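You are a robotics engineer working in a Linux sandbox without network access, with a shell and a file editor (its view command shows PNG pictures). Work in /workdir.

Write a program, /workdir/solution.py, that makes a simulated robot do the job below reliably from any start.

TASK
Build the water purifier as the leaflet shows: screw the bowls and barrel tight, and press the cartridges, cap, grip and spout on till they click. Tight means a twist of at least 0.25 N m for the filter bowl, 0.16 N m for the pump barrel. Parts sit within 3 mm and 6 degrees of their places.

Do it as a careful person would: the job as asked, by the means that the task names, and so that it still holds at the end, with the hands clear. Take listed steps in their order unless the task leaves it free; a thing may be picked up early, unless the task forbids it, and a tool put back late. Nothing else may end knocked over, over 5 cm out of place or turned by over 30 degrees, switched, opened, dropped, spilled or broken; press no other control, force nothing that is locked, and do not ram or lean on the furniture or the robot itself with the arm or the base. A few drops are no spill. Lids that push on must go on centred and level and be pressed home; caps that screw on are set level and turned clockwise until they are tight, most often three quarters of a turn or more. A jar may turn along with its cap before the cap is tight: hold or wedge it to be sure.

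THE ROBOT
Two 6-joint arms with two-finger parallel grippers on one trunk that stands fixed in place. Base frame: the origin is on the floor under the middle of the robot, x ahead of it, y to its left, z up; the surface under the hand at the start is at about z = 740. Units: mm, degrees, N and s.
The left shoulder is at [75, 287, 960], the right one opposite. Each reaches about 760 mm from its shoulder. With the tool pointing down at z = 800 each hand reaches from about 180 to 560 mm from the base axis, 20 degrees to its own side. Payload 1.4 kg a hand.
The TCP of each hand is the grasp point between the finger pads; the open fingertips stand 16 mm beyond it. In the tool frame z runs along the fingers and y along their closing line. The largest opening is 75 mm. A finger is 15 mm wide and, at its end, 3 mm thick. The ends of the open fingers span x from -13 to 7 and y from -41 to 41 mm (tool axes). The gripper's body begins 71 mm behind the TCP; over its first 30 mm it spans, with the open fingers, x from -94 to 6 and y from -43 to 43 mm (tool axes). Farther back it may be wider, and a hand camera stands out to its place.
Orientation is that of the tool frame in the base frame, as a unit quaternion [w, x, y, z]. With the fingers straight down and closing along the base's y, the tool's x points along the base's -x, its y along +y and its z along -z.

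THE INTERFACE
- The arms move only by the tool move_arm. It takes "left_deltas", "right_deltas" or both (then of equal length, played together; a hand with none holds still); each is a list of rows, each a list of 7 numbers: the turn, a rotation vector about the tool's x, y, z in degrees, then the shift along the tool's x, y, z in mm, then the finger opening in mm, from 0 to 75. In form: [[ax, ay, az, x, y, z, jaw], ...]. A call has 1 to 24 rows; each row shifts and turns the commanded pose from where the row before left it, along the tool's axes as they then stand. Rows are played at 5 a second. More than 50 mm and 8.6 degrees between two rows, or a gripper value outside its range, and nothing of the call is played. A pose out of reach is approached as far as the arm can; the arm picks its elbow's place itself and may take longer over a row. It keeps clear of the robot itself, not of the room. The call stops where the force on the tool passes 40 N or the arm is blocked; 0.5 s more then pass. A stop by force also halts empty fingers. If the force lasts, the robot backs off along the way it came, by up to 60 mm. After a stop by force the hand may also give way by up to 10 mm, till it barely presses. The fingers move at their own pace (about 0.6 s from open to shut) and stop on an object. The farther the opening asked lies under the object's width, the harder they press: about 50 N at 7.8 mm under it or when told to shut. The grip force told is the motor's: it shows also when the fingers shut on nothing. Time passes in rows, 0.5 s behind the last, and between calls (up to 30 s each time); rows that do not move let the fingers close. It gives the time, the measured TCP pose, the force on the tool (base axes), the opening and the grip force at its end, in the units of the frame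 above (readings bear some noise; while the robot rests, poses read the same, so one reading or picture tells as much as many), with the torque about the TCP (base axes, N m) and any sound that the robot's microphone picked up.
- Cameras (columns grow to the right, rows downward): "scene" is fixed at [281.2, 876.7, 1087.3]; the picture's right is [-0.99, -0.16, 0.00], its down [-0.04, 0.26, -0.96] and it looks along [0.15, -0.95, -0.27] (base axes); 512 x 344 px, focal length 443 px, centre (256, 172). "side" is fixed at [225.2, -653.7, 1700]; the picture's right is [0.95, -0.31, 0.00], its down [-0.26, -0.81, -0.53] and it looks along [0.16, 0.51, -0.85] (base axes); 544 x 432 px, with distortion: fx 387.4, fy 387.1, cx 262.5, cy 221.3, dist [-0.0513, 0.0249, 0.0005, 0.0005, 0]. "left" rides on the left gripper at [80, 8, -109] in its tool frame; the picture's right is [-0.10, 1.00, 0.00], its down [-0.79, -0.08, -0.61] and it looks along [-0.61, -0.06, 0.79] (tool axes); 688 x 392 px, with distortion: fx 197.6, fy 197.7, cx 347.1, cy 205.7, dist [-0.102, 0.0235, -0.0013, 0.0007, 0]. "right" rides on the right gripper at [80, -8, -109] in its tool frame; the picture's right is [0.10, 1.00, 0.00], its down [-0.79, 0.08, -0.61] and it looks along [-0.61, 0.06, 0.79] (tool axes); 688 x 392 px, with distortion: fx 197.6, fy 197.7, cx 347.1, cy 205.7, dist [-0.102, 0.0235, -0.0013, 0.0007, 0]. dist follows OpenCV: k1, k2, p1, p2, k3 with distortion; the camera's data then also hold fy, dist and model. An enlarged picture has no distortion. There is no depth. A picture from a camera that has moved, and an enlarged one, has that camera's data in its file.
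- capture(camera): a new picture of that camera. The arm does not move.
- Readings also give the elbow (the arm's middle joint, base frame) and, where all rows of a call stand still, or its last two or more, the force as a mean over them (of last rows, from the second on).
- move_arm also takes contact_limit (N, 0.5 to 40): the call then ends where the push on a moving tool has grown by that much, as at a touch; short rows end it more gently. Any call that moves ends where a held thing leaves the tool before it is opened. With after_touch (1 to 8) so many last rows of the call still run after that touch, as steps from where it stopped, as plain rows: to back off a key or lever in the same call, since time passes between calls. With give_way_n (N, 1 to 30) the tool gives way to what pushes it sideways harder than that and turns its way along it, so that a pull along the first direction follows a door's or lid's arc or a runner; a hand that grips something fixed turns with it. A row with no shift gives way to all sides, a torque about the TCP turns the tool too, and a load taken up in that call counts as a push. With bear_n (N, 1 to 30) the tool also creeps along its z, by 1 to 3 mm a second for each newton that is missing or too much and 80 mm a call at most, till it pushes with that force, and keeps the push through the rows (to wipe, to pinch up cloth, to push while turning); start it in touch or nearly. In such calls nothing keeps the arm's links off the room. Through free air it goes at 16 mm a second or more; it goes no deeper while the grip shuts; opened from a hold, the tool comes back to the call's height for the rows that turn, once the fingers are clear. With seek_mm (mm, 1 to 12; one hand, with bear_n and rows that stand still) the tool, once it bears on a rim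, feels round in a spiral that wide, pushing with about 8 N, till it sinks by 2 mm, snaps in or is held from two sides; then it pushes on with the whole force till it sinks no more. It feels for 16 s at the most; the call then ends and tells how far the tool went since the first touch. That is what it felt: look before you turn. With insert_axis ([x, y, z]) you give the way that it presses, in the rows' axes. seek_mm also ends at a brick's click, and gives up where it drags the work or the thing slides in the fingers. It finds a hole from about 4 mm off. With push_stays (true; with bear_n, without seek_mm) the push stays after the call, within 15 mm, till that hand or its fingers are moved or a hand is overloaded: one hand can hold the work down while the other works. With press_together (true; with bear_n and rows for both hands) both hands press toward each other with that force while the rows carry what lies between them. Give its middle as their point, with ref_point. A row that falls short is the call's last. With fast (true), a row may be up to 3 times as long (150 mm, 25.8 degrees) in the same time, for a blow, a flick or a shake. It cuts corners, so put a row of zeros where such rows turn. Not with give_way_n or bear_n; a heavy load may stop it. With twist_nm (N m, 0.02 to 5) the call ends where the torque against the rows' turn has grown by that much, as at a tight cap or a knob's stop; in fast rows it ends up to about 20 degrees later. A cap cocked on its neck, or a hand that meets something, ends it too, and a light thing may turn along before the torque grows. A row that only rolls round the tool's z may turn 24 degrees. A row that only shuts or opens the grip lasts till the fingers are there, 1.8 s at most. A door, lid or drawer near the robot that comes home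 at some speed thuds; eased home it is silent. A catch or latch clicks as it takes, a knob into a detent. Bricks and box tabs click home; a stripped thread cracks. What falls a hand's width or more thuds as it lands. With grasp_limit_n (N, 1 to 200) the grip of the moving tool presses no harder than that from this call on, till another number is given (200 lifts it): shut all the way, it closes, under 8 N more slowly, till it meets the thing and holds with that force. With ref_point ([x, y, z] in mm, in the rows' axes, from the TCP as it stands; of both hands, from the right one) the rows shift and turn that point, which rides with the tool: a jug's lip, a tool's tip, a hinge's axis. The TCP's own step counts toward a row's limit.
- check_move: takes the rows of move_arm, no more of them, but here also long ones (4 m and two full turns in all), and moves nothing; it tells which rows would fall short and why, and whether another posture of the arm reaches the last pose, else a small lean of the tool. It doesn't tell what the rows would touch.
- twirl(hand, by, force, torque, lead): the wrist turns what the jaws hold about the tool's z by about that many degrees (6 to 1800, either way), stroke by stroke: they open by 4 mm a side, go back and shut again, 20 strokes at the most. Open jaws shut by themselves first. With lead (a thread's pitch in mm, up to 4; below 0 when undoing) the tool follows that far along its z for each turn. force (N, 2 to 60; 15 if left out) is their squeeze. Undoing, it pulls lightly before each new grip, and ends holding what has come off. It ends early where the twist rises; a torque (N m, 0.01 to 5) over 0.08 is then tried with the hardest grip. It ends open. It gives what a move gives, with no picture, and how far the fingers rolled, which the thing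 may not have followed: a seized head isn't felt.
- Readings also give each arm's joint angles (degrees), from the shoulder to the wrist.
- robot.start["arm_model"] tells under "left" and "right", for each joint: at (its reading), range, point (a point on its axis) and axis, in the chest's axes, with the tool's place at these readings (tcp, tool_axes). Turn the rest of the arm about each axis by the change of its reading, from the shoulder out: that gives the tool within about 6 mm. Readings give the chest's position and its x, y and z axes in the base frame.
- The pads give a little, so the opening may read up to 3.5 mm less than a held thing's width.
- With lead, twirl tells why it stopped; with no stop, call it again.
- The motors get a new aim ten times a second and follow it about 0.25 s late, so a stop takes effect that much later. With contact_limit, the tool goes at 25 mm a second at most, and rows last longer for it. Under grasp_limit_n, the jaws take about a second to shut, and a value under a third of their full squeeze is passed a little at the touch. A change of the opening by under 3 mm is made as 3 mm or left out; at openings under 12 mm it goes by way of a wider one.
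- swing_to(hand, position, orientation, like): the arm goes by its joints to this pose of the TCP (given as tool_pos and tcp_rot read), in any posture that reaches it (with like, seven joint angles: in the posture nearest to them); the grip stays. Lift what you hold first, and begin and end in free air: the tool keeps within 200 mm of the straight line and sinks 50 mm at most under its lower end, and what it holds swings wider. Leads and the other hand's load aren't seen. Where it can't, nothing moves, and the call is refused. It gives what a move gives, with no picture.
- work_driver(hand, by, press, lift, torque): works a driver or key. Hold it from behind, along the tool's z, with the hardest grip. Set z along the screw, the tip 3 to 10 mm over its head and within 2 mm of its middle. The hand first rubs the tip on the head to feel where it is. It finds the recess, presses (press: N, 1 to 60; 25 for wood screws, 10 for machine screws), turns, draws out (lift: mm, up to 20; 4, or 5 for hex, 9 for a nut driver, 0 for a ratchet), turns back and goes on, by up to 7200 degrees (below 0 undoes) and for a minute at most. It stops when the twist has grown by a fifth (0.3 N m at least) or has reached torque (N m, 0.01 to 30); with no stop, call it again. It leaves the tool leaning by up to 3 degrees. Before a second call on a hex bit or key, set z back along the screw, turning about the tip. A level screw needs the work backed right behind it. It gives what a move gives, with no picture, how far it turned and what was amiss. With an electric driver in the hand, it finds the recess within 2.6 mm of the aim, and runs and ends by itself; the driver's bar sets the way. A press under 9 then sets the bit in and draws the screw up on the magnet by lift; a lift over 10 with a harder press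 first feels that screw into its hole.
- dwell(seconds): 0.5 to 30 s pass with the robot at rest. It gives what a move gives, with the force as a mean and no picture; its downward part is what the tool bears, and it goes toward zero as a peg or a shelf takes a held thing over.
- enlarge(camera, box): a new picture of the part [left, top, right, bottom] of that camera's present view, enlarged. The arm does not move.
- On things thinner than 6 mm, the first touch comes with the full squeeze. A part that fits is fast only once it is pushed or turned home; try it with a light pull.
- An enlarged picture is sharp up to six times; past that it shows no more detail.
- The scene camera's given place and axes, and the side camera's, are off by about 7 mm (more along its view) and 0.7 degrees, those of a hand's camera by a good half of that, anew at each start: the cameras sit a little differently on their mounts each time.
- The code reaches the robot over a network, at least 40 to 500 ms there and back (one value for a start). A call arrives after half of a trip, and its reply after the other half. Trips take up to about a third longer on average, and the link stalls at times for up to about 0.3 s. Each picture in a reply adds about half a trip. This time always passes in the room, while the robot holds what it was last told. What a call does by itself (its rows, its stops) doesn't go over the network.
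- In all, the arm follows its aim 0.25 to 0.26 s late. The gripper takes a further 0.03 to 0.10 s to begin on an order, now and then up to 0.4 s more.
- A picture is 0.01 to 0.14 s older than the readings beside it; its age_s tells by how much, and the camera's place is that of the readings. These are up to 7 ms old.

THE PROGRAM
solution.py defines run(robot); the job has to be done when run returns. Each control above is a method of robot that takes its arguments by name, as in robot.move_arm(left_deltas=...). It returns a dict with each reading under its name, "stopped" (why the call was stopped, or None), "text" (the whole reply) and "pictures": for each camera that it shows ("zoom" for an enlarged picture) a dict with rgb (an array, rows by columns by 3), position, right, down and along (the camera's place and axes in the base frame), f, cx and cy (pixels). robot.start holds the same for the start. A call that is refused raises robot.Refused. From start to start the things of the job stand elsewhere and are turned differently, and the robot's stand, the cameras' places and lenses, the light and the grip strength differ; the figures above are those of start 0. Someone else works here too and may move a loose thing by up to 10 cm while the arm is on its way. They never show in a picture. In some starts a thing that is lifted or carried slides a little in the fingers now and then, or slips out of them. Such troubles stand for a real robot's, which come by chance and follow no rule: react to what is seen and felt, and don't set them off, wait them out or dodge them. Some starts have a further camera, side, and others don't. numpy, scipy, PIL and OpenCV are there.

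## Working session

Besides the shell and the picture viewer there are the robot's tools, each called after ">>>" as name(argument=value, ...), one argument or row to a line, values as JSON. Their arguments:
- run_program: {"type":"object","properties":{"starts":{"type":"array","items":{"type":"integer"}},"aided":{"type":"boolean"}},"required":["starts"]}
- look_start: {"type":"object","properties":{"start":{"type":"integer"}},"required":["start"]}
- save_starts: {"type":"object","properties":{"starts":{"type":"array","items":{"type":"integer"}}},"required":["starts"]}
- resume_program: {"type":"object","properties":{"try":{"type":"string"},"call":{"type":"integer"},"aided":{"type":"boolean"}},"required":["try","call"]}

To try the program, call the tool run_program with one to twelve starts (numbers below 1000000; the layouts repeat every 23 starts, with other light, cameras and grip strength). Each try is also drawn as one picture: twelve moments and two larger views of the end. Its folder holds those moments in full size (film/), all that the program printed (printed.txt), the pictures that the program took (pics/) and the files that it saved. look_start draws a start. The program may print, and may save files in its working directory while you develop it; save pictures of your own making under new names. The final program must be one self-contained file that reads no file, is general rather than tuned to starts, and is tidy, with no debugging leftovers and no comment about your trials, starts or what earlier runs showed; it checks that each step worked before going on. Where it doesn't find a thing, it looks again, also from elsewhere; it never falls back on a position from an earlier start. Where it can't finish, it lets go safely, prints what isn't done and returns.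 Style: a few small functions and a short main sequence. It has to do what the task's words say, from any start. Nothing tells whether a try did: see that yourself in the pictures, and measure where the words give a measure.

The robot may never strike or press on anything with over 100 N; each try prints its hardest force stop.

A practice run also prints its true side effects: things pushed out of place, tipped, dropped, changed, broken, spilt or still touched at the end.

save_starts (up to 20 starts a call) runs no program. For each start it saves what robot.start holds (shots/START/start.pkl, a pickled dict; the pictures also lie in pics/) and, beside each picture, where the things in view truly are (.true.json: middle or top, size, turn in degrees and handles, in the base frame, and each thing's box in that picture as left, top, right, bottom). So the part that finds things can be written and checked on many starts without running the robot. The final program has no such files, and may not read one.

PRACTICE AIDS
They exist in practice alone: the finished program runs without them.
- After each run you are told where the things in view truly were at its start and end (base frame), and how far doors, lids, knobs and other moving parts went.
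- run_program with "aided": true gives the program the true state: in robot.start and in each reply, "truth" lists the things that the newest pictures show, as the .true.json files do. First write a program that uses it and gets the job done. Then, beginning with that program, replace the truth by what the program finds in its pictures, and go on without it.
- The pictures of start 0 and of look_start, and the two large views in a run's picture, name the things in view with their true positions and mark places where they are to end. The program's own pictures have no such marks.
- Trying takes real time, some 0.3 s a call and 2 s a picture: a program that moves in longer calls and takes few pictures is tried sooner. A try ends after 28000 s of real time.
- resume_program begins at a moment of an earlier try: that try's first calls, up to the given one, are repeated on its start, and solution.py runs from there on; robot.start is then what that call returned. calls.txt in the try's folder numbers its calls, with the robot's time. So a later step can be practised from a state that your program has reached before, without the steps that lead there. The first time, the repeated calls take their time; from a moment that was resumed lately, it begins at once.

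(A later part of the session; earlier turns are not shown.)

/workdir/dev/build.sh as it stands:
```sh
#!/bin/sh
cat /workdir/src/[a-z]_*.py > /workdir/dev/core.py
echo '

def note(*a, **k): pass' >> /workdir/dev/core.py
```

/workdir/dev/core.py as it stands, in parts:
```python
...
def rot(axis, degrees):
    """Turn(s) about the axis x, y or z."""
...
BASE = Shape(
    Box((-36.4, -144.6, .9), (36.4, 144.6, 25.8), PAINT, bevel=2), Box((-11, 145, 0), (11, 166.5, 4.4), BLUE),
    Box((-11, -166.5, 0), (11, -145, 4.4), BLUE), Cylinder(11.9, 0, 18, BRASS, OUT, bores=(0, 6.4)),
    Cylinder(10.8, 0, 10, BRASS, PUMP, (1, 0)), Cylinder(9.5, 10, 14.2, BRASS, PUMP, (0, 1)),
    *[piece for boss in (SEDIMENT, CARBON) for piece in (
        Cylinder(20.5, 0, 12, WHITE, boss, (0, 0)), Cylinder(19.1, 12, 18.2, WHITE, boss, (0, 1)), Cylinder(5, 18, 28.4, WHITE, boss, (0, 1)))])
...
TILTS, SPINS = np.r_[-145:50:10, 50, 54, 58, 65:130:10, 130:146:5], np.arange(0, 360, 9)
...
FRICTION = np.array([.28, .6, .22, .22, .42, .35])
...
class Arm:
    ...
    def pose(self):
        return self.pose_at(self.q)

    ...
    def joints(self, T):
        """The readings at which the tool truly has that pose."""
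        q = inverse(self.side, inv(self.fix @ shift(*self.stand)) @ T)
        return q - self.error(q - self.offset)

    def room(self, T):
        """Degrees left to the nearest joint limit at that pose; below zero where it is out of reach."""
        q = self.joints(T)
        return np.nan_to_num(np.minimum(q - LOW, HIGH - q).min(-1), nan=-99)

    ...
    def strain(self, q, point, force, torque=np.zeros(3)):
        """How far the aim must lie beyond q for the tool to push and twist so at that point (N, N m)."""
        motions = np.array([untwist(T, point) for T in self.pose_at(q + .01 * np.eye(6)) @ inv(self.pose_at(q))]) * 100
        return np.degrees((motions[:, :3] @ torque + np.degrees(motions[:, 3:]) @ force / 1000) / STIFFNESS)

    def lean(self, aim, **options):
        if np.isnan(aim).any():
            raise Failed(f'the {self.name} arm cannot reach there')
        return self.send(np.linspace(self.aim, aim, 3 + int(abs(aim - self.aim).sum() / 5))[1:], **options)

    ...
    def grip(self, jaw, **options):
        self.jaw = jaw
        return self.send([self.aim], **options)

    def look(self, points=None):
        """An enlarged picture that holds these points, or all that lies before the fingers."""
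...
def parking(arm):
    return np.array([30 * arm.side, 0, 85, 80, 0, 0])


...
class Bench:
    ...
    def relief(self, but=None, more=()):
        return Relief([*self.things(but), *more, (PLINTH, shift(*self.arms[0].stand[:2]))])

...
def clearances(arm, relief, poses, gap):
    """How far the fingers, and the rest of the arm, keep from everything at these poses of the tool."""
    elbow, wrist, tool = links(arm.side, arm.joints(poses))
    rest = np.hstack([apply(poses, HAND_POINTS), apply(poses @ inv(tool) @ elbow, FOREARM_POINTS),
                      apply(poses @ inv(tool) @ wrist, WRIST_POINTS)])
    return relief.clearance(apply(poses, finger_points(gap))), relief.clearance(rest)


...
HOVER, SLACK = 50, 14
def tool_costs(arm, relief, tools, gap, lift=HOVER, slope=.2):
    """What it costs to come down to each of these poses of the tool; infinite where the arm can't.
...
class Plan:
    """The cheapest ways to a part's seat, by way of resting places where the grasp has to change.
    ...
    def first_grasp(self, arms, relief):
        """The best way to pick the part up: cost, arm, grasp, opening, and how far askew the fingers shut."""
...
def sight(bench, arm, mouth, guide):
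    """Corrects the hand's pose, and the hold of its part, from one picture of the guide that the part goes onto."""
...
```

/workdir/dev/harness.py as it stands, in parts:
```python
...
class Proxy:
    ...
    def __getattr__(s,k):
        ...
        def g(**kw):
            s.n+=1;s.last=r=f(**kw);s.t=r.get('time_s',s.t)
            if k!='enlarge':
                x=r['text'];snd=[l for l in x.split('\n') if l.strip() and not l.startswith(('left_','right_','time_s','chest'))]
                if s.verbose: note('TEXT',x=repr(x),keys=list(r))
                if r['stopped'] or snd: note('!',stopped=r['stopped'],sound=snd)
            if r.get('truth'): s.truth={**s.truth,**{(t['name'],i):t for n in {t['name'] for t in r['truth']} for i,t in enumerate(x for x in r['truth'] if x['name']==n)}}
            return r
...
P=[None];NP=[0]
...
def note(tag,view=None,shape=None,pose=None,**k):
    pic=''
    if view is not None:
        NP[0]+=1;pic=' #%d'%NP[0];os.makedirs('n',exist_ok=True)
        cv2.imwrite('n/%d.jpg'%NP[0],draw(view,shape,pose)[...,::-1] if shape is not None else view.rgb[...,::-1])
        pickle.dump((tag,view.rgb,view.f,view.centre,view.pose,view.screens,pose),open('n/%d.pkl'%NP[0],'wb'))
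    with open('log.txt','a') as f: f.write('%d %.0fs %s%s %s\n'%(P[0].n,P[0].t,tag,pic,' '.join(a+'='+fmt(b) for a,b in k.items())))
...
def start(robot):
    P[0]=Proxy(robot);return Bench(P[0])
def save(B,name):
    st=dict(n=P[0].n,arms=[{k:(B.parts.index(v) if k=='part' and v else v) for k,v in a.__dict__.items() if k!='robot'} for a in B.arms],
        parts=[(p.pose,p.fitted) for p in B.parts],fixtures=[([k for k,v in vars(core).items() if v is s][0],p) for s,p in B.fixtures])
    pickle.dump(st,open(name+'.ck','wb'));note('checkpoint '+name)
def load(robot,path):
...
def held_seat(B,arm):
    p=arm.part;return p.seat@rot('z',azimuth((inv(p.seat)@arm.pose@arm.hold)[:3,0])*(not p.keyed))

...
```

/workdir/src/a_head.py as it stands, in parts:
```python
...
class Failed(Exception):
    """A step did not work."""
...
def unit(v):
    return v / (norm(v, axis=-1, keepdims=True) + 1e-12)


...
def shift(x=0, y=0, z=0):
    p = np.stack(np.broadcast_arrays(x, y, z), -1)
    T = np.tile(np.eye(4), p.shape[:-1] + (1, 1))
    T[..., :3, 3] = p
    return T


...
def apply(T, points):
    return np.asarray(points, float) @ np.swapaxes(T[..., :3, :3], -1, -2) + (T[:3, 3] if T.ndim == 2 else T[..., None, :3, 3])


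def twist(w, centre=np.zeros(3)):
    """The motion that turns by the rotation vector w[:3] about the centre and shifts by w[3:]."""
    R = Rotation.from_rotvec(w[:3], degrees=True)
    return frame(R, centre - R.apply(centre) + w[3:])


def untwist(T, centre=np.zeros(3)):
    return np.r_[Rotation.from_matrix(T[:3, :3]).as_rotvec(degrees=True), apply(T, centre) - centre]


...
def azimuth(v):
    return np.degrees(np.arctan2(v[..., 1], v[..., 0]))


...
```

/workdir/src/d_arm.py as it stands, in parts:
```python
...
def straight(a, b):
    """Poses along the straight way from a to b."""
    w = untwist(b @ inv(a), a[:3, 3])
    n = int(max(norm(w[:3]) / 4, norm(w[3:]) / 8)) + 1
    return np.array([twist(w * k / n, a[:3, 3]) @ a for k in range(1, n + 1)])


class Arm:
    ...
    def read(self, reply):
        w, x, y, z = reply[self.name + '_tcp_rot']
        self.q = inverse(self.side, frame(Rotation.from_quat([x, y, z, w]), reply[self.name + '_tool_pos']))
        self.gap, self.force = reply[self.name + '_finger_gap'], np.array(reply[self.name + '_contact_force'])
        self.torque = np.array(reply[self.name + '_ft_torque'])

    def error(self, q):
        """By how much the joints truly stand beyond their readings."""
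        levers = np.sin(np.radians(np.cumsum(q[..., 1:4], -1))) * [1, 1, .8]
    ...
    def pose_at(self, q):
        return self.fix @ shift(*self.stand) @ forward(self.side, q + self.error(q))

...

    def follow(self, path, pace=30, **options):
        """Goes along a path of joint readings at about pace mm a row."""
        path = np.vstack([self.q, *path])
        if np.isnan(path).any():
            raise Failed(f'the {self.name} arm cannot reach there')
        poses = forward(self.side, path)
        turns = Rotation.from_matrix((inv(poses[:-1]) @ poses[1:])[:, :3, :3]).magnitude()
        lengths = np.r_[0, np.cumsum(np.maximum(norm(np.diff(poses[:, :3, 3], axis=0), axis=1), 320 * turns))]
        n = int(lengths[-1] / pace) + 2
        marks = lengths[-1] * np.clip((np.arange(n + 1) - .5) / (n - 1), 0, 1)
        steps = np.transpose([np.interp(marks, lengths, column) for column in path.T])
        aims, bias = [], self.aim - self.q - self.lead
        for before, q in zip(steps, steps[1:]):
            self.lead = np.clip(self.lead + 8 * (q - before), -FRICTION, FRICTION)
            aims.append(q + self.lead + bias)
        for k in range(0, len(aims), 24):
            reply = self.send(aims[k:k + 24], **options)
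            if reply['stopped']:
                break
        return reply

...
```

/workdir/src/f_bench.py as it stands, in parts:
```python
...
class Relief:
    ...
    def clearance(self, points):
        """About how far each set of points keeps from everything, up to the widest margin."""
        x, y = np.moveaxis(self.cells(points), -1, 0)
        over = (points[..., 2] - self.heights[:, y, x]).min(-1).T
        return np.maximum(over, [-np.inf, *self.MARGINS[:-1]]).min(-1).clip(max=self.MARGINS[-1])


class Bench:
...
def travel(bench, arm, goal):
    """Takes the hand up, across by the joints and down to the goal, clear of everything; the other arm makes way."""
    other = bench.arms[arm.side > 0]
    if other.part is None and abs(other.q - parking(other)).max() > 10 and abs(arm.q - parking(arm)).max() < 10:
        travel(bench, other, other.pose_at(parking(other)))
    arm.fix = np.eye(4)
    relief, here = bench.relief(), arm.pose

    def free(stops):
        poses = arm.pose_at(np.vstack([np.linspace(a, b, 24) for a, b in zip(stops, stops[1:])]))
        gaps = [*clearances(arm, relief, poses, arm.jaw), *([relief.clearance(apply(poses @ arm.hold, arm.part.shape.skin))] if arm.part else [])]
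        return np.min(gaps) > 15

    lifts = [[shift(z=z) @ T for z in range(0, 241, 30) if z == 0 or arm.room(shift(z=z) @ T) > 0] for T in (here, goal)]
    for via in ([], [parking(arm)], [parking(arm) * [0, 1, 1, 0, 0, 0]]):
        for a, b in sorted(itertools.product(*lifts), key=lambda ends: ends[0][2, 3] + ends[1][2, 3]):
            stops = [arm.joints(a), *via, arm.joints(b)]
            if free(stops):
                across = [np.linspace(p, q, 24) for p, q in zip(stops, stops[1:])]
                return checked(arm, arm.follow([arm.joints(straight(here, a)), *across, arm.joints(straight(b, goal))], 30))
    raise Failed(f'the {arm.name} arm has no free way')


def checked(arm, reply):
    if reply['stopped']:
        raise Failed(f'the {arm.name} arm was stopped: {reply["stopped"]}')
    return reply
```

```bash
cd /workdir && sed -i "s/not l.startswith(('left_','right_','time_s','chest'))/not l.startswith(('left','right','time_s','chest'))/" dev/harness.py && cat > dev/t1.py <<'E'
from harness import *
core.note=lambda *a,**k:None
B=load(None,'029_start0/done3');part=B.parts[4]
plan=Plan(B,part,B.relief(part));g=plan.first_grasp(B.arms,plan.relief);arm=g.arm
goal=shift(z=HOVER)@part.pose@g.tool;rel=B.relief();arm.fix=np.eye(4);arm.jaw=g.gap
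print(goal,arm.pose)
for T in (arm.pose,goal):
    for z in range(0,241,30):
        t=(shift(z=z)@T)[None];print(z,arm.room(t),clearances(arm,rel,t,68),arm.joints(t))
E
cd dev && python3 t1.py
```

```text
[[   0.1     0.99    0.03   28.3 ]
 [   0.96   -0.1     0.25 -376.31]
 [   0.26    0.     -0.97   80.17]
 [   0.      0.      0.      1.  ]] [[ -0.77  -0.38   0.51  -9.7 ]
 [ -0.33   0.92   0.19 -66.5 ]
 [ -0.55  -0.02  -0.84 154.95]
 [  0.     0.     0.     1.  ]]
0 [54.73] (array([15.76]), array([16.])) [[24.76 30.87 88.46 29.27  1.07  0.34]]
30 [48.55] (array([16.]), array([16.])) [[24.76 29.37 83.79 35.45  1.07  0.34]]
60 [42.09] (array([16.]), array([16.])) [[24.76 28.58 78.12 41.91  1.07  0.34]]
90 [35.26] (array([16.]), array([16.])) [[24.76 28.61 71.25 48.74  1.07  0.34]]
120 [27.85] (array([16.]), array([16.])) [[24.76 29.65 62.8  56.15  1.07  0.34]]
150 [19.39] (array([16.]), array([16.])) [[24.76 32.13 51.85 64.61  1.07  0.34]]
180 [3.06] (array([16.]), array([16.])) [[24.76 37.68 35.06 75.84  1.07  0.34]]
210 [-99.] (array([16.]), array([nan])) [[24.76   nan   nan   nan  1.07  0.34]]
240 [-99.] (array([16.]), array([nan])) [[24.76   nan   nan   nan  1.07  0.34]]
0 [4.05] (array([9.21]), array([16.])) [[-22.11  69.74  36.06  79.95 -15.55  72.38]]
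30 [-3.67] (array([16.]), array([16.])) [[-22.11  70.2   28.33  87.23 -15.55  72.38]]
60 [-99.] (array([16.]), array([nan])) [[-22.11    nan    nan    nan -15.55  72.38]]
90 [-99.] (array([16.]), array([nan])) [[-22.11    nan    nan    nan -15.55  72.38]]
120 [-99.] (array([16.]), array([nan])) [[-22.11    nan    nan    nan -15.55  72.38]]
150 [-99.] (array([16.]), array([nan])) [[-22.11    nan    nan    nan -15.55  72.38]]
180 [-99.] (array([16.]), array([nan])) [[-22.11    nan    nan    nan -15.55  72.38]]
210 [-99.] (array([16.]), array([nan])) [[-22.11    nan    nan    nan -15.55  72.38]]
240 [-99.] (array([16.]), array([nan])) [[-22.11    nan    nan    nan -15.55  72.38]]/workdir/dev/core.py:735: RuntimeWarning: invalid value encountered in cast
  return np.clip(np.int32((points[..., :2] - self.CORNER) / self.CELL + .5), 0, [519, 899]).astype(np.int32)
```

```bash
cd /workdir && python3 - <<'E'
p='src/f_bench.py';s=open(p).read()
a=s.index("    def free(stops):");b=s.index("    raise Failed(f'the {arm.name} arm has no free way')")
s=s[:a]+'''    def gaps(poses):
        load = [relief.clearance(apply(poses @ arm.hold, arm.part.shape.skin))] if arm.part else []
        return np.min([*clearances(arm, relief, poses, arm.jaw), *load], 0)

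    def exits(T):
        """Ways up from a pose into the free, leaning toward the shoulder where the reach is short."""
        inward = unit((arm.shoulder - T[:3, 3]) * [1, 1, 0])
        ways = [straight(T, shift(*z * (Z + lean * inward)) @ T) for z in range(0, 241, 30) for lean in (0, .5, 1.2)[:3 if z else 1]]
        ways = [(way[-1], gaps(way)) for way in ways if arm.room(way[-1]) > 0]
        return [end for end, gap in ways if gap[-1] > 15 and gap.min() >= gap[0] - 1]

    ends = sorted(itertools.product(exits(here), exits(goal)), key=lambda ends: norm((ends[0] - here)[:3, 3]) + norm((ends[1] - goal)[:3, 3]))
    for via, (a, b) in itertools.product(([], [parking(arm)], [parking(arm) * [0, 1, 1, 0, 0, 0]]), ends):
        stops = [arm.joints(a), *via, arm.joints(b)]
        across = np.vstack([np.linspace(p, q, 24) for p, q in zip(stops, stops[1:])])
        if gaps(arm.pose_at(across)).min() > 15:
            return checked(arm, arm.follow([arm.joints(straight(here, a)), across, arm.joints(straight(b, goal))], 30))
'''+s[b:]
open(p,'w').write(s)
p='src/d_arm.py';s=open(p).read()
s=s.replace("""        self.torque = np.array(reply[self.name + '_ft_torque'])
""","""        self.torque = np.array(reply[self.name + '_ft_torque'])
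        self.heard = reply['text'].partition('heard:')[2].partition('\\n')[0]
""")
open(p,'w').write(s)
E
sh dev/build.sh; python3 -c "
import pickle;d=pickle.load(open('/workdir/shots/0/start.pkl','rb'));print(list(d))"
cat > dev/t1.py <<'E'
from harness import *
core.note=lambda *a,**k:None
B=load(None,'029_start0/done3');part=B.parts[4]
plan=Plan(B,part,B.relief(part));g=plan.first_grasp(B.arms,plan.relief);arm=g.arm
goal=shift(z=HOVER)@part.pose@g.tool;arm.jaw=g.gap
arm.follow=lambda path,*a:(print(arm.pose_at(np.vstack(path))[::4,:3,3]),dict(stopped=None))[1]
t=time.time();travel(B,arm,goal);print(time.time()-t)
E
cd dev && python3 t1.py; cd ..
python3 - <<'E'
s=open('/workdir/solution.py').read()
a=s.index("    B=load(");b=s.index("    part=B.parts[4]")
s=s[:a]+"    B=load(robot,'029_start0/done3')\n"+s[b:]
open('/workdir/solution.py','w').write(s)
E
```

```text
['stopped', 'text', 'time_s', 'left_tool_pos', 'left_tcp_rot', 'left_contact_force', 'left_ft_torque', 'left_finger_gap', 'left_grip_force', 'left_joint angles', 'left_elbow', 'right_tool_pos', 'right_tcp_rot', 'right_contact_force', 'right_ft_torque', 'right_finger_gap', 'right_grip_force', 'right_joint angles', 'right_elbow', 'chest position', 'chest axes', 'pictures', 'arm_model']
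[[  -9.7   -66.5   162.45]
 [  -9.7   -66.5   184.95]
 [   7.68 -116.03  167.47]
 [  19.42 -167.37  152.57]
 [  25.86 -220.29  139.81]
 [  26.9  -274.76  128.52]
 [  21.91 -330.63  117.99]
 [  16.57 -373.76  104.17]
 [  28.3  -376.31   80.17]]
0.10123610496520996
```

>>> resume_program(
  try="029_start0",
  call=345,
  aided=true,
)

```text
start 0: the program ran to its end; ended at 639 s after 57 calls; force stops 0; side effects: wp bowl1 is still touched; picture: runs/030_start0/film.png
truly, at the start (base frame, mm): bowl seal middle [450.0, -288.0, 752.0], turned -90.0 degrees; bowl seal middle [450.0, -372.0, 752.0], turned -90.0 degrees; pump piston middle [560.0, 210.0, 806.0], turned -90.0 degrees; sediment cartridge middle [383.0, -9.0, 756.0], turned -63.0 degrees; carbon cartridge middle [615.0, 27.0, 756.0], turned -49.0 degrees; filter bowl middle [381.0, -492.0, 767.0], turned 25.0 degrees; filter bowl middle [543.0, -371.0, 767.0], turned 85.0 degrees; pump barrel middle [302.0, 174.0, 756.0], turned -18.0 degrees; barrel cap middle [380.0, 353.0, 747.0], turned 163.0 degrees; pump grip middle [415.0, 178.0, 755.0], turned -10.0 degrees; purifier spout middle [672.0, -201.0, 747.0], turned -150.0 degrees
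truly, at the end (base frame, mm): bowl seal middle [510.0, -5.0, 768.0], turned -70.0 degrees; bowl seal middle [510.0, -91.0, 768.0], turned -47.0 degrees; pump piston middle [560.0, 210.0, 806.0], turned -90.0 degrees; sediment cartridge middle [510.0, -5.0, 824.0], turned -178.0 degrees; carbon cartridge middle [511.0, -90.0, 824.0], turned -165.0 degrees; filter bowl middle [381.0, -492.0, 767.0], turned 25.0 degrees; filter bowl middle [510.0, -5.0, 832.0], turned 72.0 degrees; pump barrel middle [302.0, 174.0, 756.0], turned -18.0 degrees; barrel cap middle [380.0, 353.0, 747.0], turned 163.0 degrees; pump grip middle [415.0, 178.0, 755.0], turned -10.0 degrees; purifier spout middle [672.0, -201.0, 747.0], turned -150.0 degrees; leaflet middle [871.0, -2.0, 873.0], turned -90.0 degrees
```

```bash
cd /workdir && cat runs/030_start0/log.txt | cut -c1-200
```

```text
345 0s grasp part=bowl cost=10.90 arm=right hold=0 askew=0 gap=68 tilt=75.00
348 555s look_again #1 score=0.91 off=[-0.1 0.0 0.2 -0.5 4.5 -0.5]
351 558s look_again #2 score=0.89 off=[-0.1 0.0 0.2 0.5 -0.0 -0.3]
352 559s at grasp off=[-0.0 -0.1 0.1 -2.1 -0.6 3.9] stopped=None
353 561s gripped gap=52.80 width=54
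355 563s hold #3 met=0.97 off=[-0.1 -0.3 0.3 -0.2 0.8 0.3]
358 572s hold #4 met=0.96 off=[0.0 0.1 -0.1 0.0 0.1 -0.3]
360 575s push F=0 left=10.66 at=[0.6 -0.4 0.6 1.7 4.1] read=[-0.6 0.5 0.4]
361 576s push F=1.00 left=6.24 at=[0.4 0.2 0.4 -0.7 2.8] read=[0.5 -0.2 0.4]
362 577s push F=0.00 left=6.09 at=[0.9 -0.1 0.3 1.1 3.9] read=[-1.2 -1.9 1.1]
363 578s push F=1.00 left=6.35 at=[1.0 -0.3 0.3 1.0 4.5] read=[-2.0 -0.4 2.9]
364 579s set down off=[1.5 -0.5 0.2 2.8 4.9 2.5]
366 582s grasp part=bowl cost=5.84 arm=left hold=0 askew=0 gap=68 tilt=35.00
370 592s look_again #5 score=0.66 off=[0.2 0.2 -0.0 0.3 4.6 0.3]
373 595s look_again #6 score=0.63 off=[-0.1 0.2 0.2 1.1 1.7 0.1]
374 597s at grasp off=[0.3 -0.1 -0.4 -0.6 0.2 1.1] stopped=None
375 598s gripped gap=52.80 width=54
377 600s hold #7 met=0.69 off=[-0.0 0.5 0.0 0.3 -0.0 -0.4]
378 604s checkpoint over4 
380 607s hold #8 met=0.81 off=[0.1 0.3 -0.1 0.1 -0.2 -0.3]
380 607s sight #9 met=0.64 off=[-0.1 0.0 0.0 0.8 -1.7 0.6]
380 607s line up off=[0.5 0.8 -0.5 -1.2 1.7 -4.5]
382 609s hold #10 met=0.77 off=[0.1 0.2 -0.1 0.1 -0.1 -0.3]
382 609s sight #11 met=0.67 off=[-0.1 0.0 -0.0 0.6 -0.2 0.4]
382 609s line up off=[0.1 0.2 0.0 -0.5 -0.9 1.5]
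382 609s TRUTH name=bowl seal centre=[510.0, -5.0, 768.0] size=[53.0, 53.0, 4.0] yaw=-70.00 tilt=0 foot_top_z=[766.0, 770.0]
382 609s TRUTH name=bowl seal centre=[510.0, -91.0, 768.0] size=[53.0, 53.0, 4.0] yaw=-47.00 tilt=0 foot_top_z=[766.0, 770.0]
382 609s TRUTH name=filter bowl centre=[381.0, -492.0, 767.0] size=[54.0, 54.0, 108.0] yaw=25.00 tilt=90 foot_top_z=[740.0, 794.0]
382 609s TRUTH name=filter bowl centre=[510.0, -6.0, 921.0] size=[54.0, 54.0, 108.0] yaw=132.00 tilt=1 foot_top_z=[867.0, 975.0]
385 614s hold #12 met=0.78 off=[-0.1 0.1 0.1 0.1 0.2 0.1]
385 614s sight #13 met=0.53 off=[0.2 -0.1 0.0 -1.3 0.3 -0.4]
385 614s line up off=[0.3 0.3 -0.4 0.2 0.4 0.3]
387 617s hold #14 met=0.76 off=[-0.1 -0.1 0.1 0.0 0.0 -0.0]
387 617s sight #15 met=0.57 off=[0.0 -0.1 0.1 -0.2 -0.0 0.1]
387 617s line up off=[-0.2 0.2 0.0 -0.9 0.8 -1.5]
387 617s TRUTH name=bowl seal centre=[510.0, -5.0, 768.0] size=[53.0, 53.0, 4.0] yaw=-70.00 tilt=0 foot_top_z=[766.0, 770.0]
387 617s TRUTH name=bowl seal centre=[510.0, -91.0, 768.0] size=[53.0, 53.0, 4.0] yaw=-47.00 tilt=0 foot_top_z=[766.0, 770.0]
387 617s TRUTH name=filter bowl centre=[381.0, -492.0, 767.0] size=[54.0, 54.0, 108.0] yaw=25.00 tilt=90 foot_top_z=[740.0, 794.0]
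387 617s TRUTH name=filter bowl centre=[509.0, -4.0, 840.0] size=[54.0, 54.0, 108.0] yaw=132.00 tilt=1 foot_top_z=[785.0, 895.0]
387 617s checkpoint low4 
388 618s push F=0 left=19.52 at=[-0.1 0.3 0.2 -0.4 0.5] read=[-3.1 2.2 -1.4]
389 619s push F=0.00 left=19.22 at=[-0.1 0.3 0.2 -0.5 0.6] read=[-1.2 1.1 -0.8]
390 620s push F=2.20 left=16.42 at=[-0.0 0.1 0.4 1.1 0.1] read=[4.0 -2.7 0.3]
391 621s push F=1.90 left=15.94 at=[0.1 0.2 0.5 0.8 0.1] read=[-1.2 0.6 0.7]
392 622s push F=3.92 left=15.73 at=[-0.0 0.2 0.5 1.0 0.3] read=[-4.3 2.8 4.3]
393 623s push F=5.00 left=15.57 at=[0.0 0.2 0.7 1.1 0.2] read=[-3.4 2.1 5.9]
395 624s hold #16 met=0.74 off=[0.1 0.7 -0.1 0.7 -0.2 -0.4]
395 624s sight #17 met=0.59 off=[0.0 -0.1 0.0 0.2 0.3 -0.1]
395 624s TRUTH name=filter bowl centre=[381.0, -492.0, 767.0] size=[54.0, 54.0, 108.0] yaw=25.00 tilt=90 foot_top_z=[740.0, 794.0]
395 624s TRUTH name=filter bowl centre=[510.0, -5.0, 833.0] size=[54.0, 54.0, 108.0] yaw=133.00 tilt=0 foot_top_z=[779.0, 887.0]
395 624s pushed off=[0.6 0.9 0.8 -0.4 0.5 9.7]
395 624s checkpoint on4 
396 627s turn a=10 w=[0.1 0.2 -9.1 1.0 3.0 -1.0] f=[-1.8 -0.1 3.6] tz=0.12
397 629s turn a=20 w=[0.2 0.3 -18.5 0.6 2.7 -1.0] f=[-2.2 0.9 3.0] tz=0.08
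398 631s turn a=30 w=[0.1 0.3 -29.6 0.8 2.9 -1.3] f=[-5.1 1.9 3.0] tz=0.03
399 633s turn a=40 w=[0.1 0.2 -39.1 0.7 2.6 -1.4] f=[-6.9 3.2 3.1] tz=0.11
400 636s turn a=50 w=[0.3 0.1 -48.8 1.0 2.6 -0.7] f=[-0.6 0.7 2.4] tz=0.01
401 639s turn a=60 w=[0.5 0.2 -59.7 1.4 2.5 -0.8] f=[-5.4 2.7 1.9] tz=0.08
402 639s hold #18 met=0.77 off=[0.1 -1.1 -0.0 -1.1 -0.0 0.9]
402 639s sight #19 met=0.95 off=[0.1 0.0 0.1 0.9 1.1 -0.1]
402 639s TRUTH name=filter bowl centre=[381.0, -492.0, 767.0] size=[54.0, 54.0, 108.0] yaw=25.00 tilt=90 foot_top_z=[740.0, 794.0]
402 639s TRUTH name=filter bowl centre=[510.0, -5.0, 832.0] size=[54.0, 54.0, 108.0] yaw=72.00 tilt=0 foot_top_z=[778.0, 887.0]
402 639s turned off=[0.5 0.4 -59.1 0.2 1.9 8.8]
402 639s checkpoint turned4 
```

```bash
cd /workdir && cat > solution.py <<'E'
import sys; sys.path.insert(0,'/workdir/dev')
from harness import *
def orbit(B,arm,part,T,point,way):
    poses=np.array([twist([0,0,way*a,0,0,0],point)@T for a in range(0,200,3)])
    ok=np.isfinite(tool_costs(arm,B.relief(part),poses,75,5));ok[0]=True
    return poses[:np.argmin(np.r_[ok,False])]
def creep(B,arm,point,most):
    T=arm.pose
    for a in np.arange(1,40,1.):
        q=arm.joints(twist([0,0,-a,0,0,0],point)@T)
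        r=arm.lean(q+np.sign(q-arm.q)*FRICTION*.5+arm.strain(q,point,-3*Z))
        w=untwist(arm.pose@inv(T),point)
        note('creep',a=a,w=w,f=arm.force,tz=arm.torque[2])
        if r['stopped'] or arm.heard or arm.torque[2]>most: return True
def tl():
    note('TRUTH',t=[(t['centre'],t['yaw'],t['tilt']) for k,t in P[0].truth.items() if k[0]=='filter bowl' and t['centre'][2]>800])
@guarded
def run(robot):
    B=load(robot,'030_start0/turned4');part=B.parts[4];arm=B.arms[0];seat=held_seat(B,arm)
    point=apply(seat,88*Z)
    for k in range(12):
        T=arm.pose
        arm.lean(arm.q);arm.part=None;arm.grip(75)
        P0=shift(0,0,(T@arm.hold)[2,3]-seat[2,3])@seat@rot('z',azimuth((T@arm.hold)[:3,0])-azimuth(seat[:3,0]))
        back=orbit(B,arm,part,P0@inv(arm.hold),point,1)
        arm.follow(arm.joints(back),30)
        arm.grip(0);arm.part=part
        sight(B, arm, apply(seat,14*Z), (BASE, np.eye(4)));tl()
        note('gripped',off=untwist(arm.pose@arm.hold@inv(seat),seat[:3,3]),gap=arm.gap);save(B,'stroke%d'%k)
        poses=orbit(B,arm,part,back[-1],point,-1);q=arm.joints(poses)
        arm.lead=np.zeros(6);arm.aim_=arm.aim
        path=q+np.array([arm.strain(x,point,-3*Z) for x in q])
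        arm.q=arm.aim
        r=arm.follow(path,22,twist_nm=.12)
        note('stroke',n=len(poses)*3,w=untwist(arm.pose@inv(poses[0]),point),f=arm.force,tz=arm.torque[2])
        if r['stopped']:
            arm.look();tl();save(B,'snug')
            creep(B,arm,point,1.6);arm.look();tl();break
E
```

```text
(no output)
```

>>> resume_program(
  try="030_start0",
  call=402,
  aided=true,
)

```text
start 0: the program ran to its end; ended at 696 s after 48 calls; force stops 0; side effects: wp bowl1 is still touched; picture: runs/031_start0/film.png
truly, at the start (base frame, mm): bowl seal middle [450.0, -288.0, 752.0], turned -90.0 degrees; bowl seal middle [450.0, -372.0, 752.0], turned -90.0 degrees; pump piston middle [560.0, 210.0, 806.0], turned -90.0 degrees; sediment cartridge middle [383.0, -9.0, 756.0], turned -63.0 degrees; carbon cartridge middle [615.0, 27.0, 756.0], turned -49.0 degrees; filter bowl middle [381.0, -492.0, 767.0], turned 25.0 degrees; filter bowl middle [543.0, -371.0, 767.0], turned 85.0 degrees; pump barrel middle [302.0, 174.0, 756.0], turned -18.0 degrees; barrel cap middle [380.0, 353.0, 747.0], turned 163.0 degrees; pump grip middle [415.0, 178.0, 755.0], turned -10.0 degrees; purifier spout middle [672.0, -201.0, 747.0], turned -150.0 degrees
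truly, at the end (base frame, mm): bowl seal middle [510.0, -5.0, 768.0], turned -70.0 degrees; bowl seal middle [510.0, -91.0, 768.0], turned -47.0 degrees; pump piston middle [560.0, 210.0, 806.0], turned -90.0 degrees; sediment cartridge middle [510.0, -5.0, 824.0], turned -178.0 degrees; carbon cartridge middle [511.0, -90.0, 824.0], turned -165.0 degrees; filter bowl middle [381.0, -492.0, 767.0], turned 25.0 degrees; filter bowl middle [510.0, -5.0, 832.0], turned 34.0 degrees; pump barrel middle [302.0, 174.0, 756.0], turned -18.0 degrees; barrel cap middle [380.0, 353.0, 747.0], turned 163.0 degrees; pump grip middle [415.0, 178.0, 755.0], turned -10.0 degrees; purifier spout middle [672.0, -201.0, 747.0], turned -150.0 degrees; leaflet middle [871.0, -2.0, 873.0], turned -90.0 degrees
```

```bash
cd /workdir && cat runs/031_start0/log.txt | cut -c1-200
```

```text
408 654s hold #1 met=0.67 off=[-0.8 2.9 0.6 11.2 1.7 -1.5]
408 654s sight #2 met=0.73 off=[0.1 0.3 -0.2 -0.7 0.2 0.4]
408 654s TRUTH t=[([510.0, -5.0, 832.0], 72.0, 0)]
408 654s gripped off=[1.3 1.9 135.3 -0.5 -0.3 9.2] gap=52.50
408 654s checkpoint stroke0 
409 655s ! stopped=stopped in row 2 (left hand): the torque grew by the amount asked; the commanded pose is now the measured one sound=['stopped in row 2 (left hand): the torque grew by the amount ask
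409 655s stroke n=138 w=[-0.3 -1.3 0.8 6.6 4.5 5.9] f=[-0.8 0.2 1.3] tz=-0.04
410 655s TRUTH t=[([510.0, -5.0, 832.0], 72.0, 0)]
410 655s checkpoint snug 
411 657s creep a=1.00 w=[-0.1 -0.0 -0.7 -0.4 0.4 -0.7] f=[4.9 -4.5 5.3] tz=0.09
412 658s creep a=2.00 w=[0.1 -0.2 -1.4 -0.1 0.5 -0.7] f=[5.1 -6.0 5.9] tz=0.08
413 659s creep a=3.00 w=[0.2 -0.2 -2.4 -0.0 1.1 -0.9] f=[2.9 -3.6 4.8] tz=-0.01
414 660s creep a=4.00 w=[0.1 -0.1 -3.0 0.2 1.4 -1.0] f=[2.8 -0.8 5.3] tz=0.05
415 662s creep a=5.00 w=[0.1 -0.1 -4.2 -0.3 0.8 -1.3] f=[-0.8 1.1 3.4] tz=0.01
416 663s creep a=6.00 w=[0.1 -0.1 -5.1 0.2 1.3 -1.0] f=[1.9 -1.8 4.4] tz=0.07
417 664s creep a=7.00 w=[0.2 -0.2 -5.8 0.3 1.4 -1.1] f=[2.2 -3.0 3.8] tz=0.05
418 665s creep a=8.00 w=[0.1 -0.2 -7.0 0.2 1.5 -1.2] f=[2.2 -2.3 5.0] tz=0.06
419 666s creep a=9.00 w=[0.1 -0.1 -7.9 0.2 1.6 -1.2] f=[3.5 -2.0 5.2] tz=0.12
420 667s creep a=10.00 w=[0.2 -0.2 -9.0 0.2 1.7 -1.1] f=[3.3 -2.5 4.5] tz=0.07
421 668s creep a=11.00 w=[0.1 -0.2 -9.9 0.2 2.1 -1.2] f=[2.5 -1.5 5.6] tz=0.04
422 669s creep a=12.00 w=[0.1 -0.4 -11.0 0.3 2.1 -1.0] f=[5.0 -4.6 3.7] tz=0.08
423 670s creep a=13.00 w=[0.3 -0.2 -11.6 0.2 2.2 -1.6] f=[-2.0 1.6 3.4] tz=0.07
424 671s creep a=14.00 w=[0.2 -0.3 -12.6 0.2 2.3 -1.5] f=[0.1 0.6 3.4] tz=0.03
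425 672s creep a=15.00 w=[0.3 -0.2 -13.5 0.2 2.3 -1.5] f=[-1.4 0.6 3.9] tz=0.10
426 673s creep a=16.00 w=[0.2 -0.2 -14.5 0.1 2.0 -1.4] f=[1.1 -1.4 4.4] tz=0.06
427 674s creep a=17.00 w=[0.1 0.1 -15.1 0.4 2.0 -1.4] f=[0.0 -0.9 4.9] tz=0.06
428 675s creep a=18.00 w=[0.1 0.1 -16.8 -0.1 1.7 -1.6] f=[-1.3 0.8 3.3] tz=0.08
429 676s creep a=19.00 w=[0.1 0.2 -18.0 -0.2 1.2 -1.4] f=[3.6 -2.2 6.0] tz=0.04
430 677s creep a=20.00 w=[0.1 0.2 -18.7 0.2 1.8 -1.4] f=[3.8 -2.7 5.3] tz=0.06
431 678s creep a=21.00 w=[0.1 0.2 -20.0 -0.7 0.6 -1.5] f=[2.4 -0.8 5.7] tz=0.03
432 679s creep a=22.00 w=[0.1 0.1 -21.0 0.1 1.6 -1.4] f=[3.8 -2.6 3.7] tz=-0.01
433 680s creep a=23.00 w=[0.2 0.2 -21.6 0.3 2.0 -1.8] f=[0.0 0.1 4.5] tz=0.05
434 681s creep a=24.00 w=[0.1 0.2 -22.9 0.7 2.5 -2.0] f=[-2.8 1.1 4.1] tz=0.13
435 682s creep a=25.00 w=[0.1 0.3 -23.6 -0.8 0.5 -1.8] f=[-0.8 0.2 2.7] tz=0.08
436 683s creep a=26.00 w=[0.2 0.3 -24.8 0.1 1.9 -1.6] f=[0.0 -1.2 3.7] tz=0.07
437 684s creep a=27.00 w=[0.2 0.2 -25.8 -0.0 1.7 -1.3] f=[3.0 -1.7 5.3] tz=0.10
438 685s creep a=28.00 w=[0.2 0.4 -26.5 0.3 2.2 -1.8] f=[-1.2 0.4 4.7] tz=0.10
439 686s creep a=29.00 w=[0.1 0.3 -27.9 -0.7 0.5 -1.8] f=[0.1 -0.5 4.0] tz=0.12
440 687s creep a=30.00 w=[0.2 0.3 -29.0 -0.1 1.5 -1.6] f=[2.3 -1.3 4.6] tz=0.06
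441 688s creep a=31.00 w=[0.2 0.4 -30.2 -0.3 1.4 -1.8] f=[2.0 -1.0 3.7] tz=0.04
442 689s creep a=32.00 w=[0.1 0.3 -31.0 0.2 2.0 -1.7] f=[4.0 -2.7 5.6] tz=0.08
443 690s creep a=33.00 w=[0.2 0.5 -31.8 0.0 1.8 -2.1] f=[-0.1 0.5 4.1] tz=0.06
444 691s creep a=34.00 w=[0.1 0.3 -33.1 0.0 1.9 -1.9] f=[2.4 -2.3 4.7] tz=0.06
445 692s creep a=35.00 w=[0.1 0.4 -33.9 0.0 1.9 -1.8] f=[1.6 -1.8 4.5] tz=0.06
446 693s creep a=36.00 w=[0.1 0.4 -34.8 0.2 2.1 -2.1] f=[0.2 -0.2 4.1] tz=0.11
447 694s creep a=37.00 w=[0.1 0.3 -36.3 -0.4 1.2 -1.8] f=[3.9 -1.8 5.9] tz=0.04
448 695s creep a=38.00 w=[0.1 0.4 -36.7 0.1 2.1 -2.1] f=[0.0 -0.7 5.5] tz=0.11
449 696s creep a=39.00 w=[0.3 0.3 -37.8 -0.1 2.0 -2.1] f=[-2.4 2.1 2.6] tz=0.09
450 696s TRUTH t=[([510.0, -5.0, 832.0], 34.0, 0)]
```

```bash
cd /workdir && python3 - <<'E'
p='src/d_arm.py';s=open(p).read()
s=s.replace('''    def follow(self, path, pace=30, **options):
        """Goes along a path of joint readings at about pace mm a row."""''','''    def follow(self, path, pace=30, free=True, **options):
        """Goes along a path of joint readings at about pace mm a row; a free arm also makes up for its droop."""''')
s=s.replace("aims, bias = [], self.aim - self.q - self.lead","aims, bias = [], (self.aim - self.q - self.lead) * free")
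open(p,'w').write(s)
s=open('/workdir/solution.py').read()
a=s.index("@guarded")
s=s[:a]+'''@guarded
def run(robot):
    B=load(robot,'030_start0/turned4');part=B.parts[4];arm=B.arms[0];seat=held_seat(B,arm)
    point=apply(seat,88*Z);grasp=part.grasps[0,list(TILTS).index(35),0];arm.fix=np.eye(4)
    for k in range(12):
        T=arm.pose;h=(T@arm.hold)[2,3]-seat[2,3]
        arm.lean(arm.q);arm.part=None;arm.grip(75)
        P0=shift(z=h)@part.seat@rot('z',azimuth((T@inv(grasp))[:3,0]))
        back=orbit(B,arm,part,P0@grasp,point,1)
        arm.follow(arm.joints(back),30,False)
        note('back',off=untwist(arm.pose@inv(back[-1]),point),bias=10*(arm.aim-arm.q-arm.lead))
        arm.grip(0);arm.part=part;arm.hold=inv(grasp)
        sight(B, arm, apply(seat,14*Z), (BASE, np.eye(4)));tl()
        note('gripped',off=untwist(arm.pose@arm.hold@inv(seat),seat[:3,3]),gap=arm.gap);save(B,'stroke%d'%k);arm.fix=np.eye(4)
        poses=orbit(B,arm,part,back[-1],point,-1);q=arm.joints(poses)
        r=arm.follow(q+np.array([arm.strain(x,point,-3*Z) for x in q]),22,False,twist_nm=.2)
        note('stroke',n=len(poses)*3,w=untwist(arm.pose@inv(poses[0]),point),f=arm.force,tz=arm.torque[2])
        if r['stopped']:
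            arm.look();tl();save(B,'snug')
            creep(B,arm,point,1.6);arm.look();tl();break
'''
s=s.replace("np.arange(1,40,1.)","np.arange(1,30,1.)")
open('/workdir/solution.py','w').write(s)
E
sh dev/build.sh
```

```text
(no output)
```

>>> resume_program(
  try="030_start0",
  call=402,
  aided=true,
)

```text
start 0: the program ran to its end; ended at 709 s after 46 calls; force stops 0; side effects: wp bowl1 is still touched; picture: runs/032_start0/film.png
truly, at the start (base frame, mm): bowl seal middle [450.0, -288.0, 752.0], turned -90.0 degrees; bowl seal middle [450.0, -372.0, 752.0], turned -90.0 degrees; pump piston middle [560.0, 210.0, 806.0], turned -90.0 degrees; sediment cartridge middle [383.0, -9.0, 756.0], turned -63.0 degrees; carbon cartridge middle [615.0, 27.0, 756.0], turned -49.0 degrees; filter bowl middle [381.0, -492.0, 767.0], turned 25.0 degrees; filter bowl middle [543.0, -371.0, 767.0], turned 85.0 degrees; pump barrel middle [302.0, 174.0, 756.0], turned -18.0 degrees; barrel cap middle [380.0, 353.0, 747.0], turned 163.0 degrees; pump grip middle [415.0, 178.0, 755.0], turned -10.0 degrees; purifier spout middle [672.0, -201.0, 747.0], turned -150.0 degrees
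truly, at the end (base frame, mm): bowl seal middle [510.0, -5.0, 768.0], turned -70.0 degrees; bowl seal middle [510.0, -91.0, 768.0], turned -47.0 degrees; pump piston middle [560.0, 210.0, 806.0], turned -90.0 degrees; carbon cartridge middle [511.0, -90.0, 824.0], turned -165.0 degrees; filter bowl middle [381.0, -492.0, 767.0], turned 25.0 degrees; filter bowl middle [510.0, -5.0, 831.0], turned -91.0 degrees; pump barrel middle [302.0, 174.0, 756.0], turned -18.0 degrees; barrel cap middle [380.0, 353.0, 747.0], turned 163.0 degrees; pump grip middle [415.0, 178.0, 755.0], turned -10.0 degrees; purifier spout middle [672.0, -201.0, 747.0], turned -150.0 degrees; leaflet middle [871.0, -2.0, 873.0], turned -90.0 degrees
```

```bash
cd /workdir && grep -v "hold #\|sight #\|checkpoint" runs/032_start0/log.txt | cut -c1-170
```

```text
406 652s back off=[0.1 -0.7 0.2 3.7 2.2 2.0] bias=[-2.8 1.4 -0.0 4.2 4.7 -2.3]
408 654s TRUTH t=[([510.0, -5.0, 832.0], 71.0, 0)]
408 654s gripped off=[1.3 1.2 153.5 -0.5 -0.3 9.2] gap=52.50
410 665s stroke n=138 w=[-1.4 -1.2 -134.4 0.8 -3.4 0.3] f=[-4.8 0.4 1.3] tz=0.03
414 675s back off=[-0.4 -1.1 0.2 2.9 1.8 2.5] bias=[-2.1 17.0 -29.6 23.9 4.4 -0.7]
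416 676s TRUTH t=[([510.0, -5.0, 831.0], -63.0, 0)]
416 676s gripped off=[2.3 1.5 154.3 -0.6 -0.2 7.7] gap=52.50
417 678s ! stopped=stopped in row 3 (left hand): the torque grew by the amount asked; the commanded pose is now the measured one sound=['stopped in row 3 (left hand): the
417 678s stroke n=138 w=[-0.1 -0.8 0.3 3.8 2.8 2.2] f=[-7.0 4.3 -2.2] tz=-0.04
418 678s TRUTH t=[([510.0, -5.0, 831.0], -64.0, 0)]
419 679s creep a=1.00 w=[-0.0 0.1 -1.0 0.0 0.5 -0.6] f=[4.1 -2.5 4.9] tz=-0.03
420 680s creep a=2.00 w=[0.1 0.1 -1.3 -1.1 -1.0 -0.7] f=[3.0 -1.5 4.6] tz=0.04
421 682s creep a=3.00 w=[0.0 0.2 -2.2 -0.1 0.4 -0.8] f=[3.8 -3.5 4.4] tz=0.08
422 683s creep a=4.00 w=[0.1 0.0 -3.0 -0.0 0.7 -1.0] f=[3.5 -2.0 4.4] tz=0.05
423 684s creep a=5.00 w=[-0.0 0.1 -3.9 -0.1 0.9 -1.1] f=[-0.7 -0.5 3.5] tz=0.07
424 685s creep a=6.00 w=[0.1 0.1 -4.9 0.1 1.1 -1.3] f=[-2.9 2.9 4.4] tz=0.12
425 686s creep a=7.00 w=[0.1 0.0 -5.5 -0.6 0.0 -1.0] f=[1.3 -1.3 4.1] tz=0.08
426 687s creep a=8.00 w=[0.0 -0.0 -6.5 -0.1 1.0 -1.0] f=[0.8 -2.3 4.9] tz=0.08
427 688s creep a=9.00 w=[0.1 -0.2 -7.9 -0.2 0.9 -0.9] f=[3.4 -1.9 4.4] tz=0.08
428 689s creep a=10.00 w=[0.2 -0.0 -8.6 0.0 1.2 -1.2] f=[0.9 -1.1 3.5] tz=0.12
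429 690s creep a=11.00 w=[0.3 0.0 -9.8 -0.1 1.0 -1.4] f=[1.8 -1.2 6.0] tz=0.06
430 691s creep a=12.00 w=[0.4 0.1 -10.8 0.0 1.2 -1.4] f=[-1.3 0.0 4.0] tz=0.13
431 692s creep a=13.00 w=[0.3 0.2 -11.6 -0.1 0.9 -1.0] f=[5.6 -6.1 6.0] tz=0.13
432 693s creep a=14.00 w=[0.3 0.2 -12.8 -0.3 1.0 -1.3] f=[3.6 -1.4 3.6] tz=0.06
433 694s creep a=15.00 w=[0.2 0.3 -14.1 -0.8 -0.0 -0.8] f=[5.5 -5.3 4.0] tz=0.03
434 695s creep a=16.00 w=[0.3 0.3 -14.9 -0.5 0.9 -1.3] f=[2.3 -1.8 4.4] tz=0.03
435 696s creep a=17.00 w=[0.2 0.4 -16.2 -0.7 0.9 -1.5] f=[1.0 0.8 3.2] tz=0.03
436 697s creep a=18.00 w=[0.2 0.3 -17.0 -0.4 1.0 -1.4] f=[1.6 -2.4 5.2] tz=0.05
437 698s creep a=19.00 w=[0.2 0.4 -17.9 -0.6 0.8 -1.4] f=[1.6 -1.9 4.5] tz=0.05
438 699s creep a=20.00 w=[0.1 0.3 -19.3 -0.6 0.9 -1.5] f=[1.5 -2.4 4.3] tz=0.08
439 700s creep a=21.00 w=[0.3 0.3 -19.7 -0.6 0.9 -1.6] f=[-0.4 1.3 3.4] tz=0.10
440 701s creep a=22.00 w=[0.2 0.3 -20.8 -0.5 1.1 -1.8] f=[-0.9 0.4 3.8] tz=0.06
441 702s creep a=23.00 w=[0.2 0.4 -21.7 -0.5 1.2 -1.5] f=[1.4 -2.0 4.9] tz=0.05
442 703s creep a=24.00 w=[0.1 0.4 -22.4 -0.4 1.4 -1.4] f=[5.1 -4.5 4.4] tz=0.10
443 704s creep a=25.00 w=[0.3 0.4 -23.6 -0.6 1.1 -1.8] f=[-1.5 1.4 3.6] tz=0.05
444 705s creep a=26.00 w=[0.3 0.4 -24.5 -0.8 1.0 -2.0] f=[-3.0 2.5 4.0] tz=0.09
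445 706s creep a=27.00 w=[0.2 0.4 -25.3 -0.6 1.2 -1.7] f=[-1.4 1.4 3.1] tz=0.11
446 707s creep a=28.00 w=[0.1 0.7 -26.0 -0.5 1.2 -2.0] f=[-3.0 1.2 4.2] tz=0.13
447 708s creep a=29.00 w=[0.1 0.8 -27.2 -0.5 0.8 -1.6] f=[1.5 -1.4 3.1] tz=0.15
448 708s TRUTH t=[([510.0, -5.0, 831.0], -91.0, 0)]
```

```bash
cd /workdir && python3 - <<'E'
s=open('/workdir/solution.py').read()
s=s.replace("ok=np.isfinite(tool_costs(arm,B.relief(part),poses,75,5));ok[0]=True","ok=np.isfinite(tool_costs(arm,B.relief(part),poses,75,5))&(arm.room(poses)>7);ok[:4]=True")
s=s.replace("""        r=arm.follow(q+np.array([arm.strain(x,point,-3*Z) for x in q]),22,False,twist_nm=.2)
""","""        q=q+np.array([arm.strain(x,point,-3*Z) for x in q])
        arm.lean(q[1]);arm.q=arm.aim
        r=arm.follow(q[2:],22,False,twist_nm=.25)
""")
s=s.replace("""            creep(B,arm,point,1.6);arm.look();tl();break""","""            if creep(B,arm,point,1.6): arm.look();tl();break""")
s=s.replace("        if r['stopped'] or arm.heard","        if a==4 and arm.torque[2]<.17: return False\n        if r['stopped'] or arm.heard").replace("np.arange(1,30,1.)","np.arange(1,60,1.)")
open('/workdir/solution.py','w').write(s)
E
```

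```text
(no output)
```

>>> resume_program(
  try="030_start0",
  call=402,
  aided=true,
)

```text
start 0: the program ran to its end; ended at 852 s after 110 calls; force stops 0; side effects: wp bowl1 is still touched; picture: runs/033_start0/film.png
truly, at the start (base frame, mm): bowl seal middle [450.0, -288.0, 752.0], turned -90.0 degrees; bowl seal middle [450.0, -372.0, 752.0], turned -90.0 degrees; pump piston middle [560.0, 210.0, 806.0], turned -90.0 degrees; sediment cartridge middle [383.0, -9.0, 756.0], turned -63.0 degrees; carbon cartridge middle [615.0, 27.0, 756.0], turned -49.0 degrees; filter bowl middle [381.0, -492.0, 767.0], turned 25.0 degrees; filter bowl middle [543.0, -371.0, 767.0], turned 85.0 degrees; pump barrel middle [302.0, 174.0, 756.0], turned -18.0 degrees; barrel cap middle [380.0, 353.0, 747.0], turned 163.0 degrees; pump grip middle [415.0, 178.0, 755.0], turned -10.0 degrees; purifier spout middle [672.0, -201.0, 747.0], turned -150.0 degrees
truly, at the end (base frame, mm): bowl seal middle [510.0, -5.0, 768.0], turned -72.0 degrees; bowl seal middle [510.0, -91.0, 768.0], turned -47.0 degrees; pump piston middle [560.0, 210.0, 806.0], turned -90.0 degrees; carbon cartridge middle [511.0, -90.0, 824.0], turned -165.0 degrees; filter bowl middle [381.0, -492.0, 767.0], turned 25.0 degrees; filter bowl middle [510.0, -5.0, 824.0], turned 127.0 degrees; pump barrel middle [302.0, 174.0, 756.0], turned -18.0 degrees; barrel cap middle [380.0, 353.0, 747.0], turned 163.0 degrees; pump grip middle [415.0, 178.0, 755.0], turned -10.0 degrees; purifier spout middle [672.0, -201.0, 747.0], turned -150.0 degrees; leaflet middle [871.0, -2.0, 873.0], turned -90.0 degrees
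  r = _umath_linalg.det(a, signature=signature)
    raise LinAlgError("SVD did not converge")
numpy.linalg.LinAlgError: SVD did not converge
```

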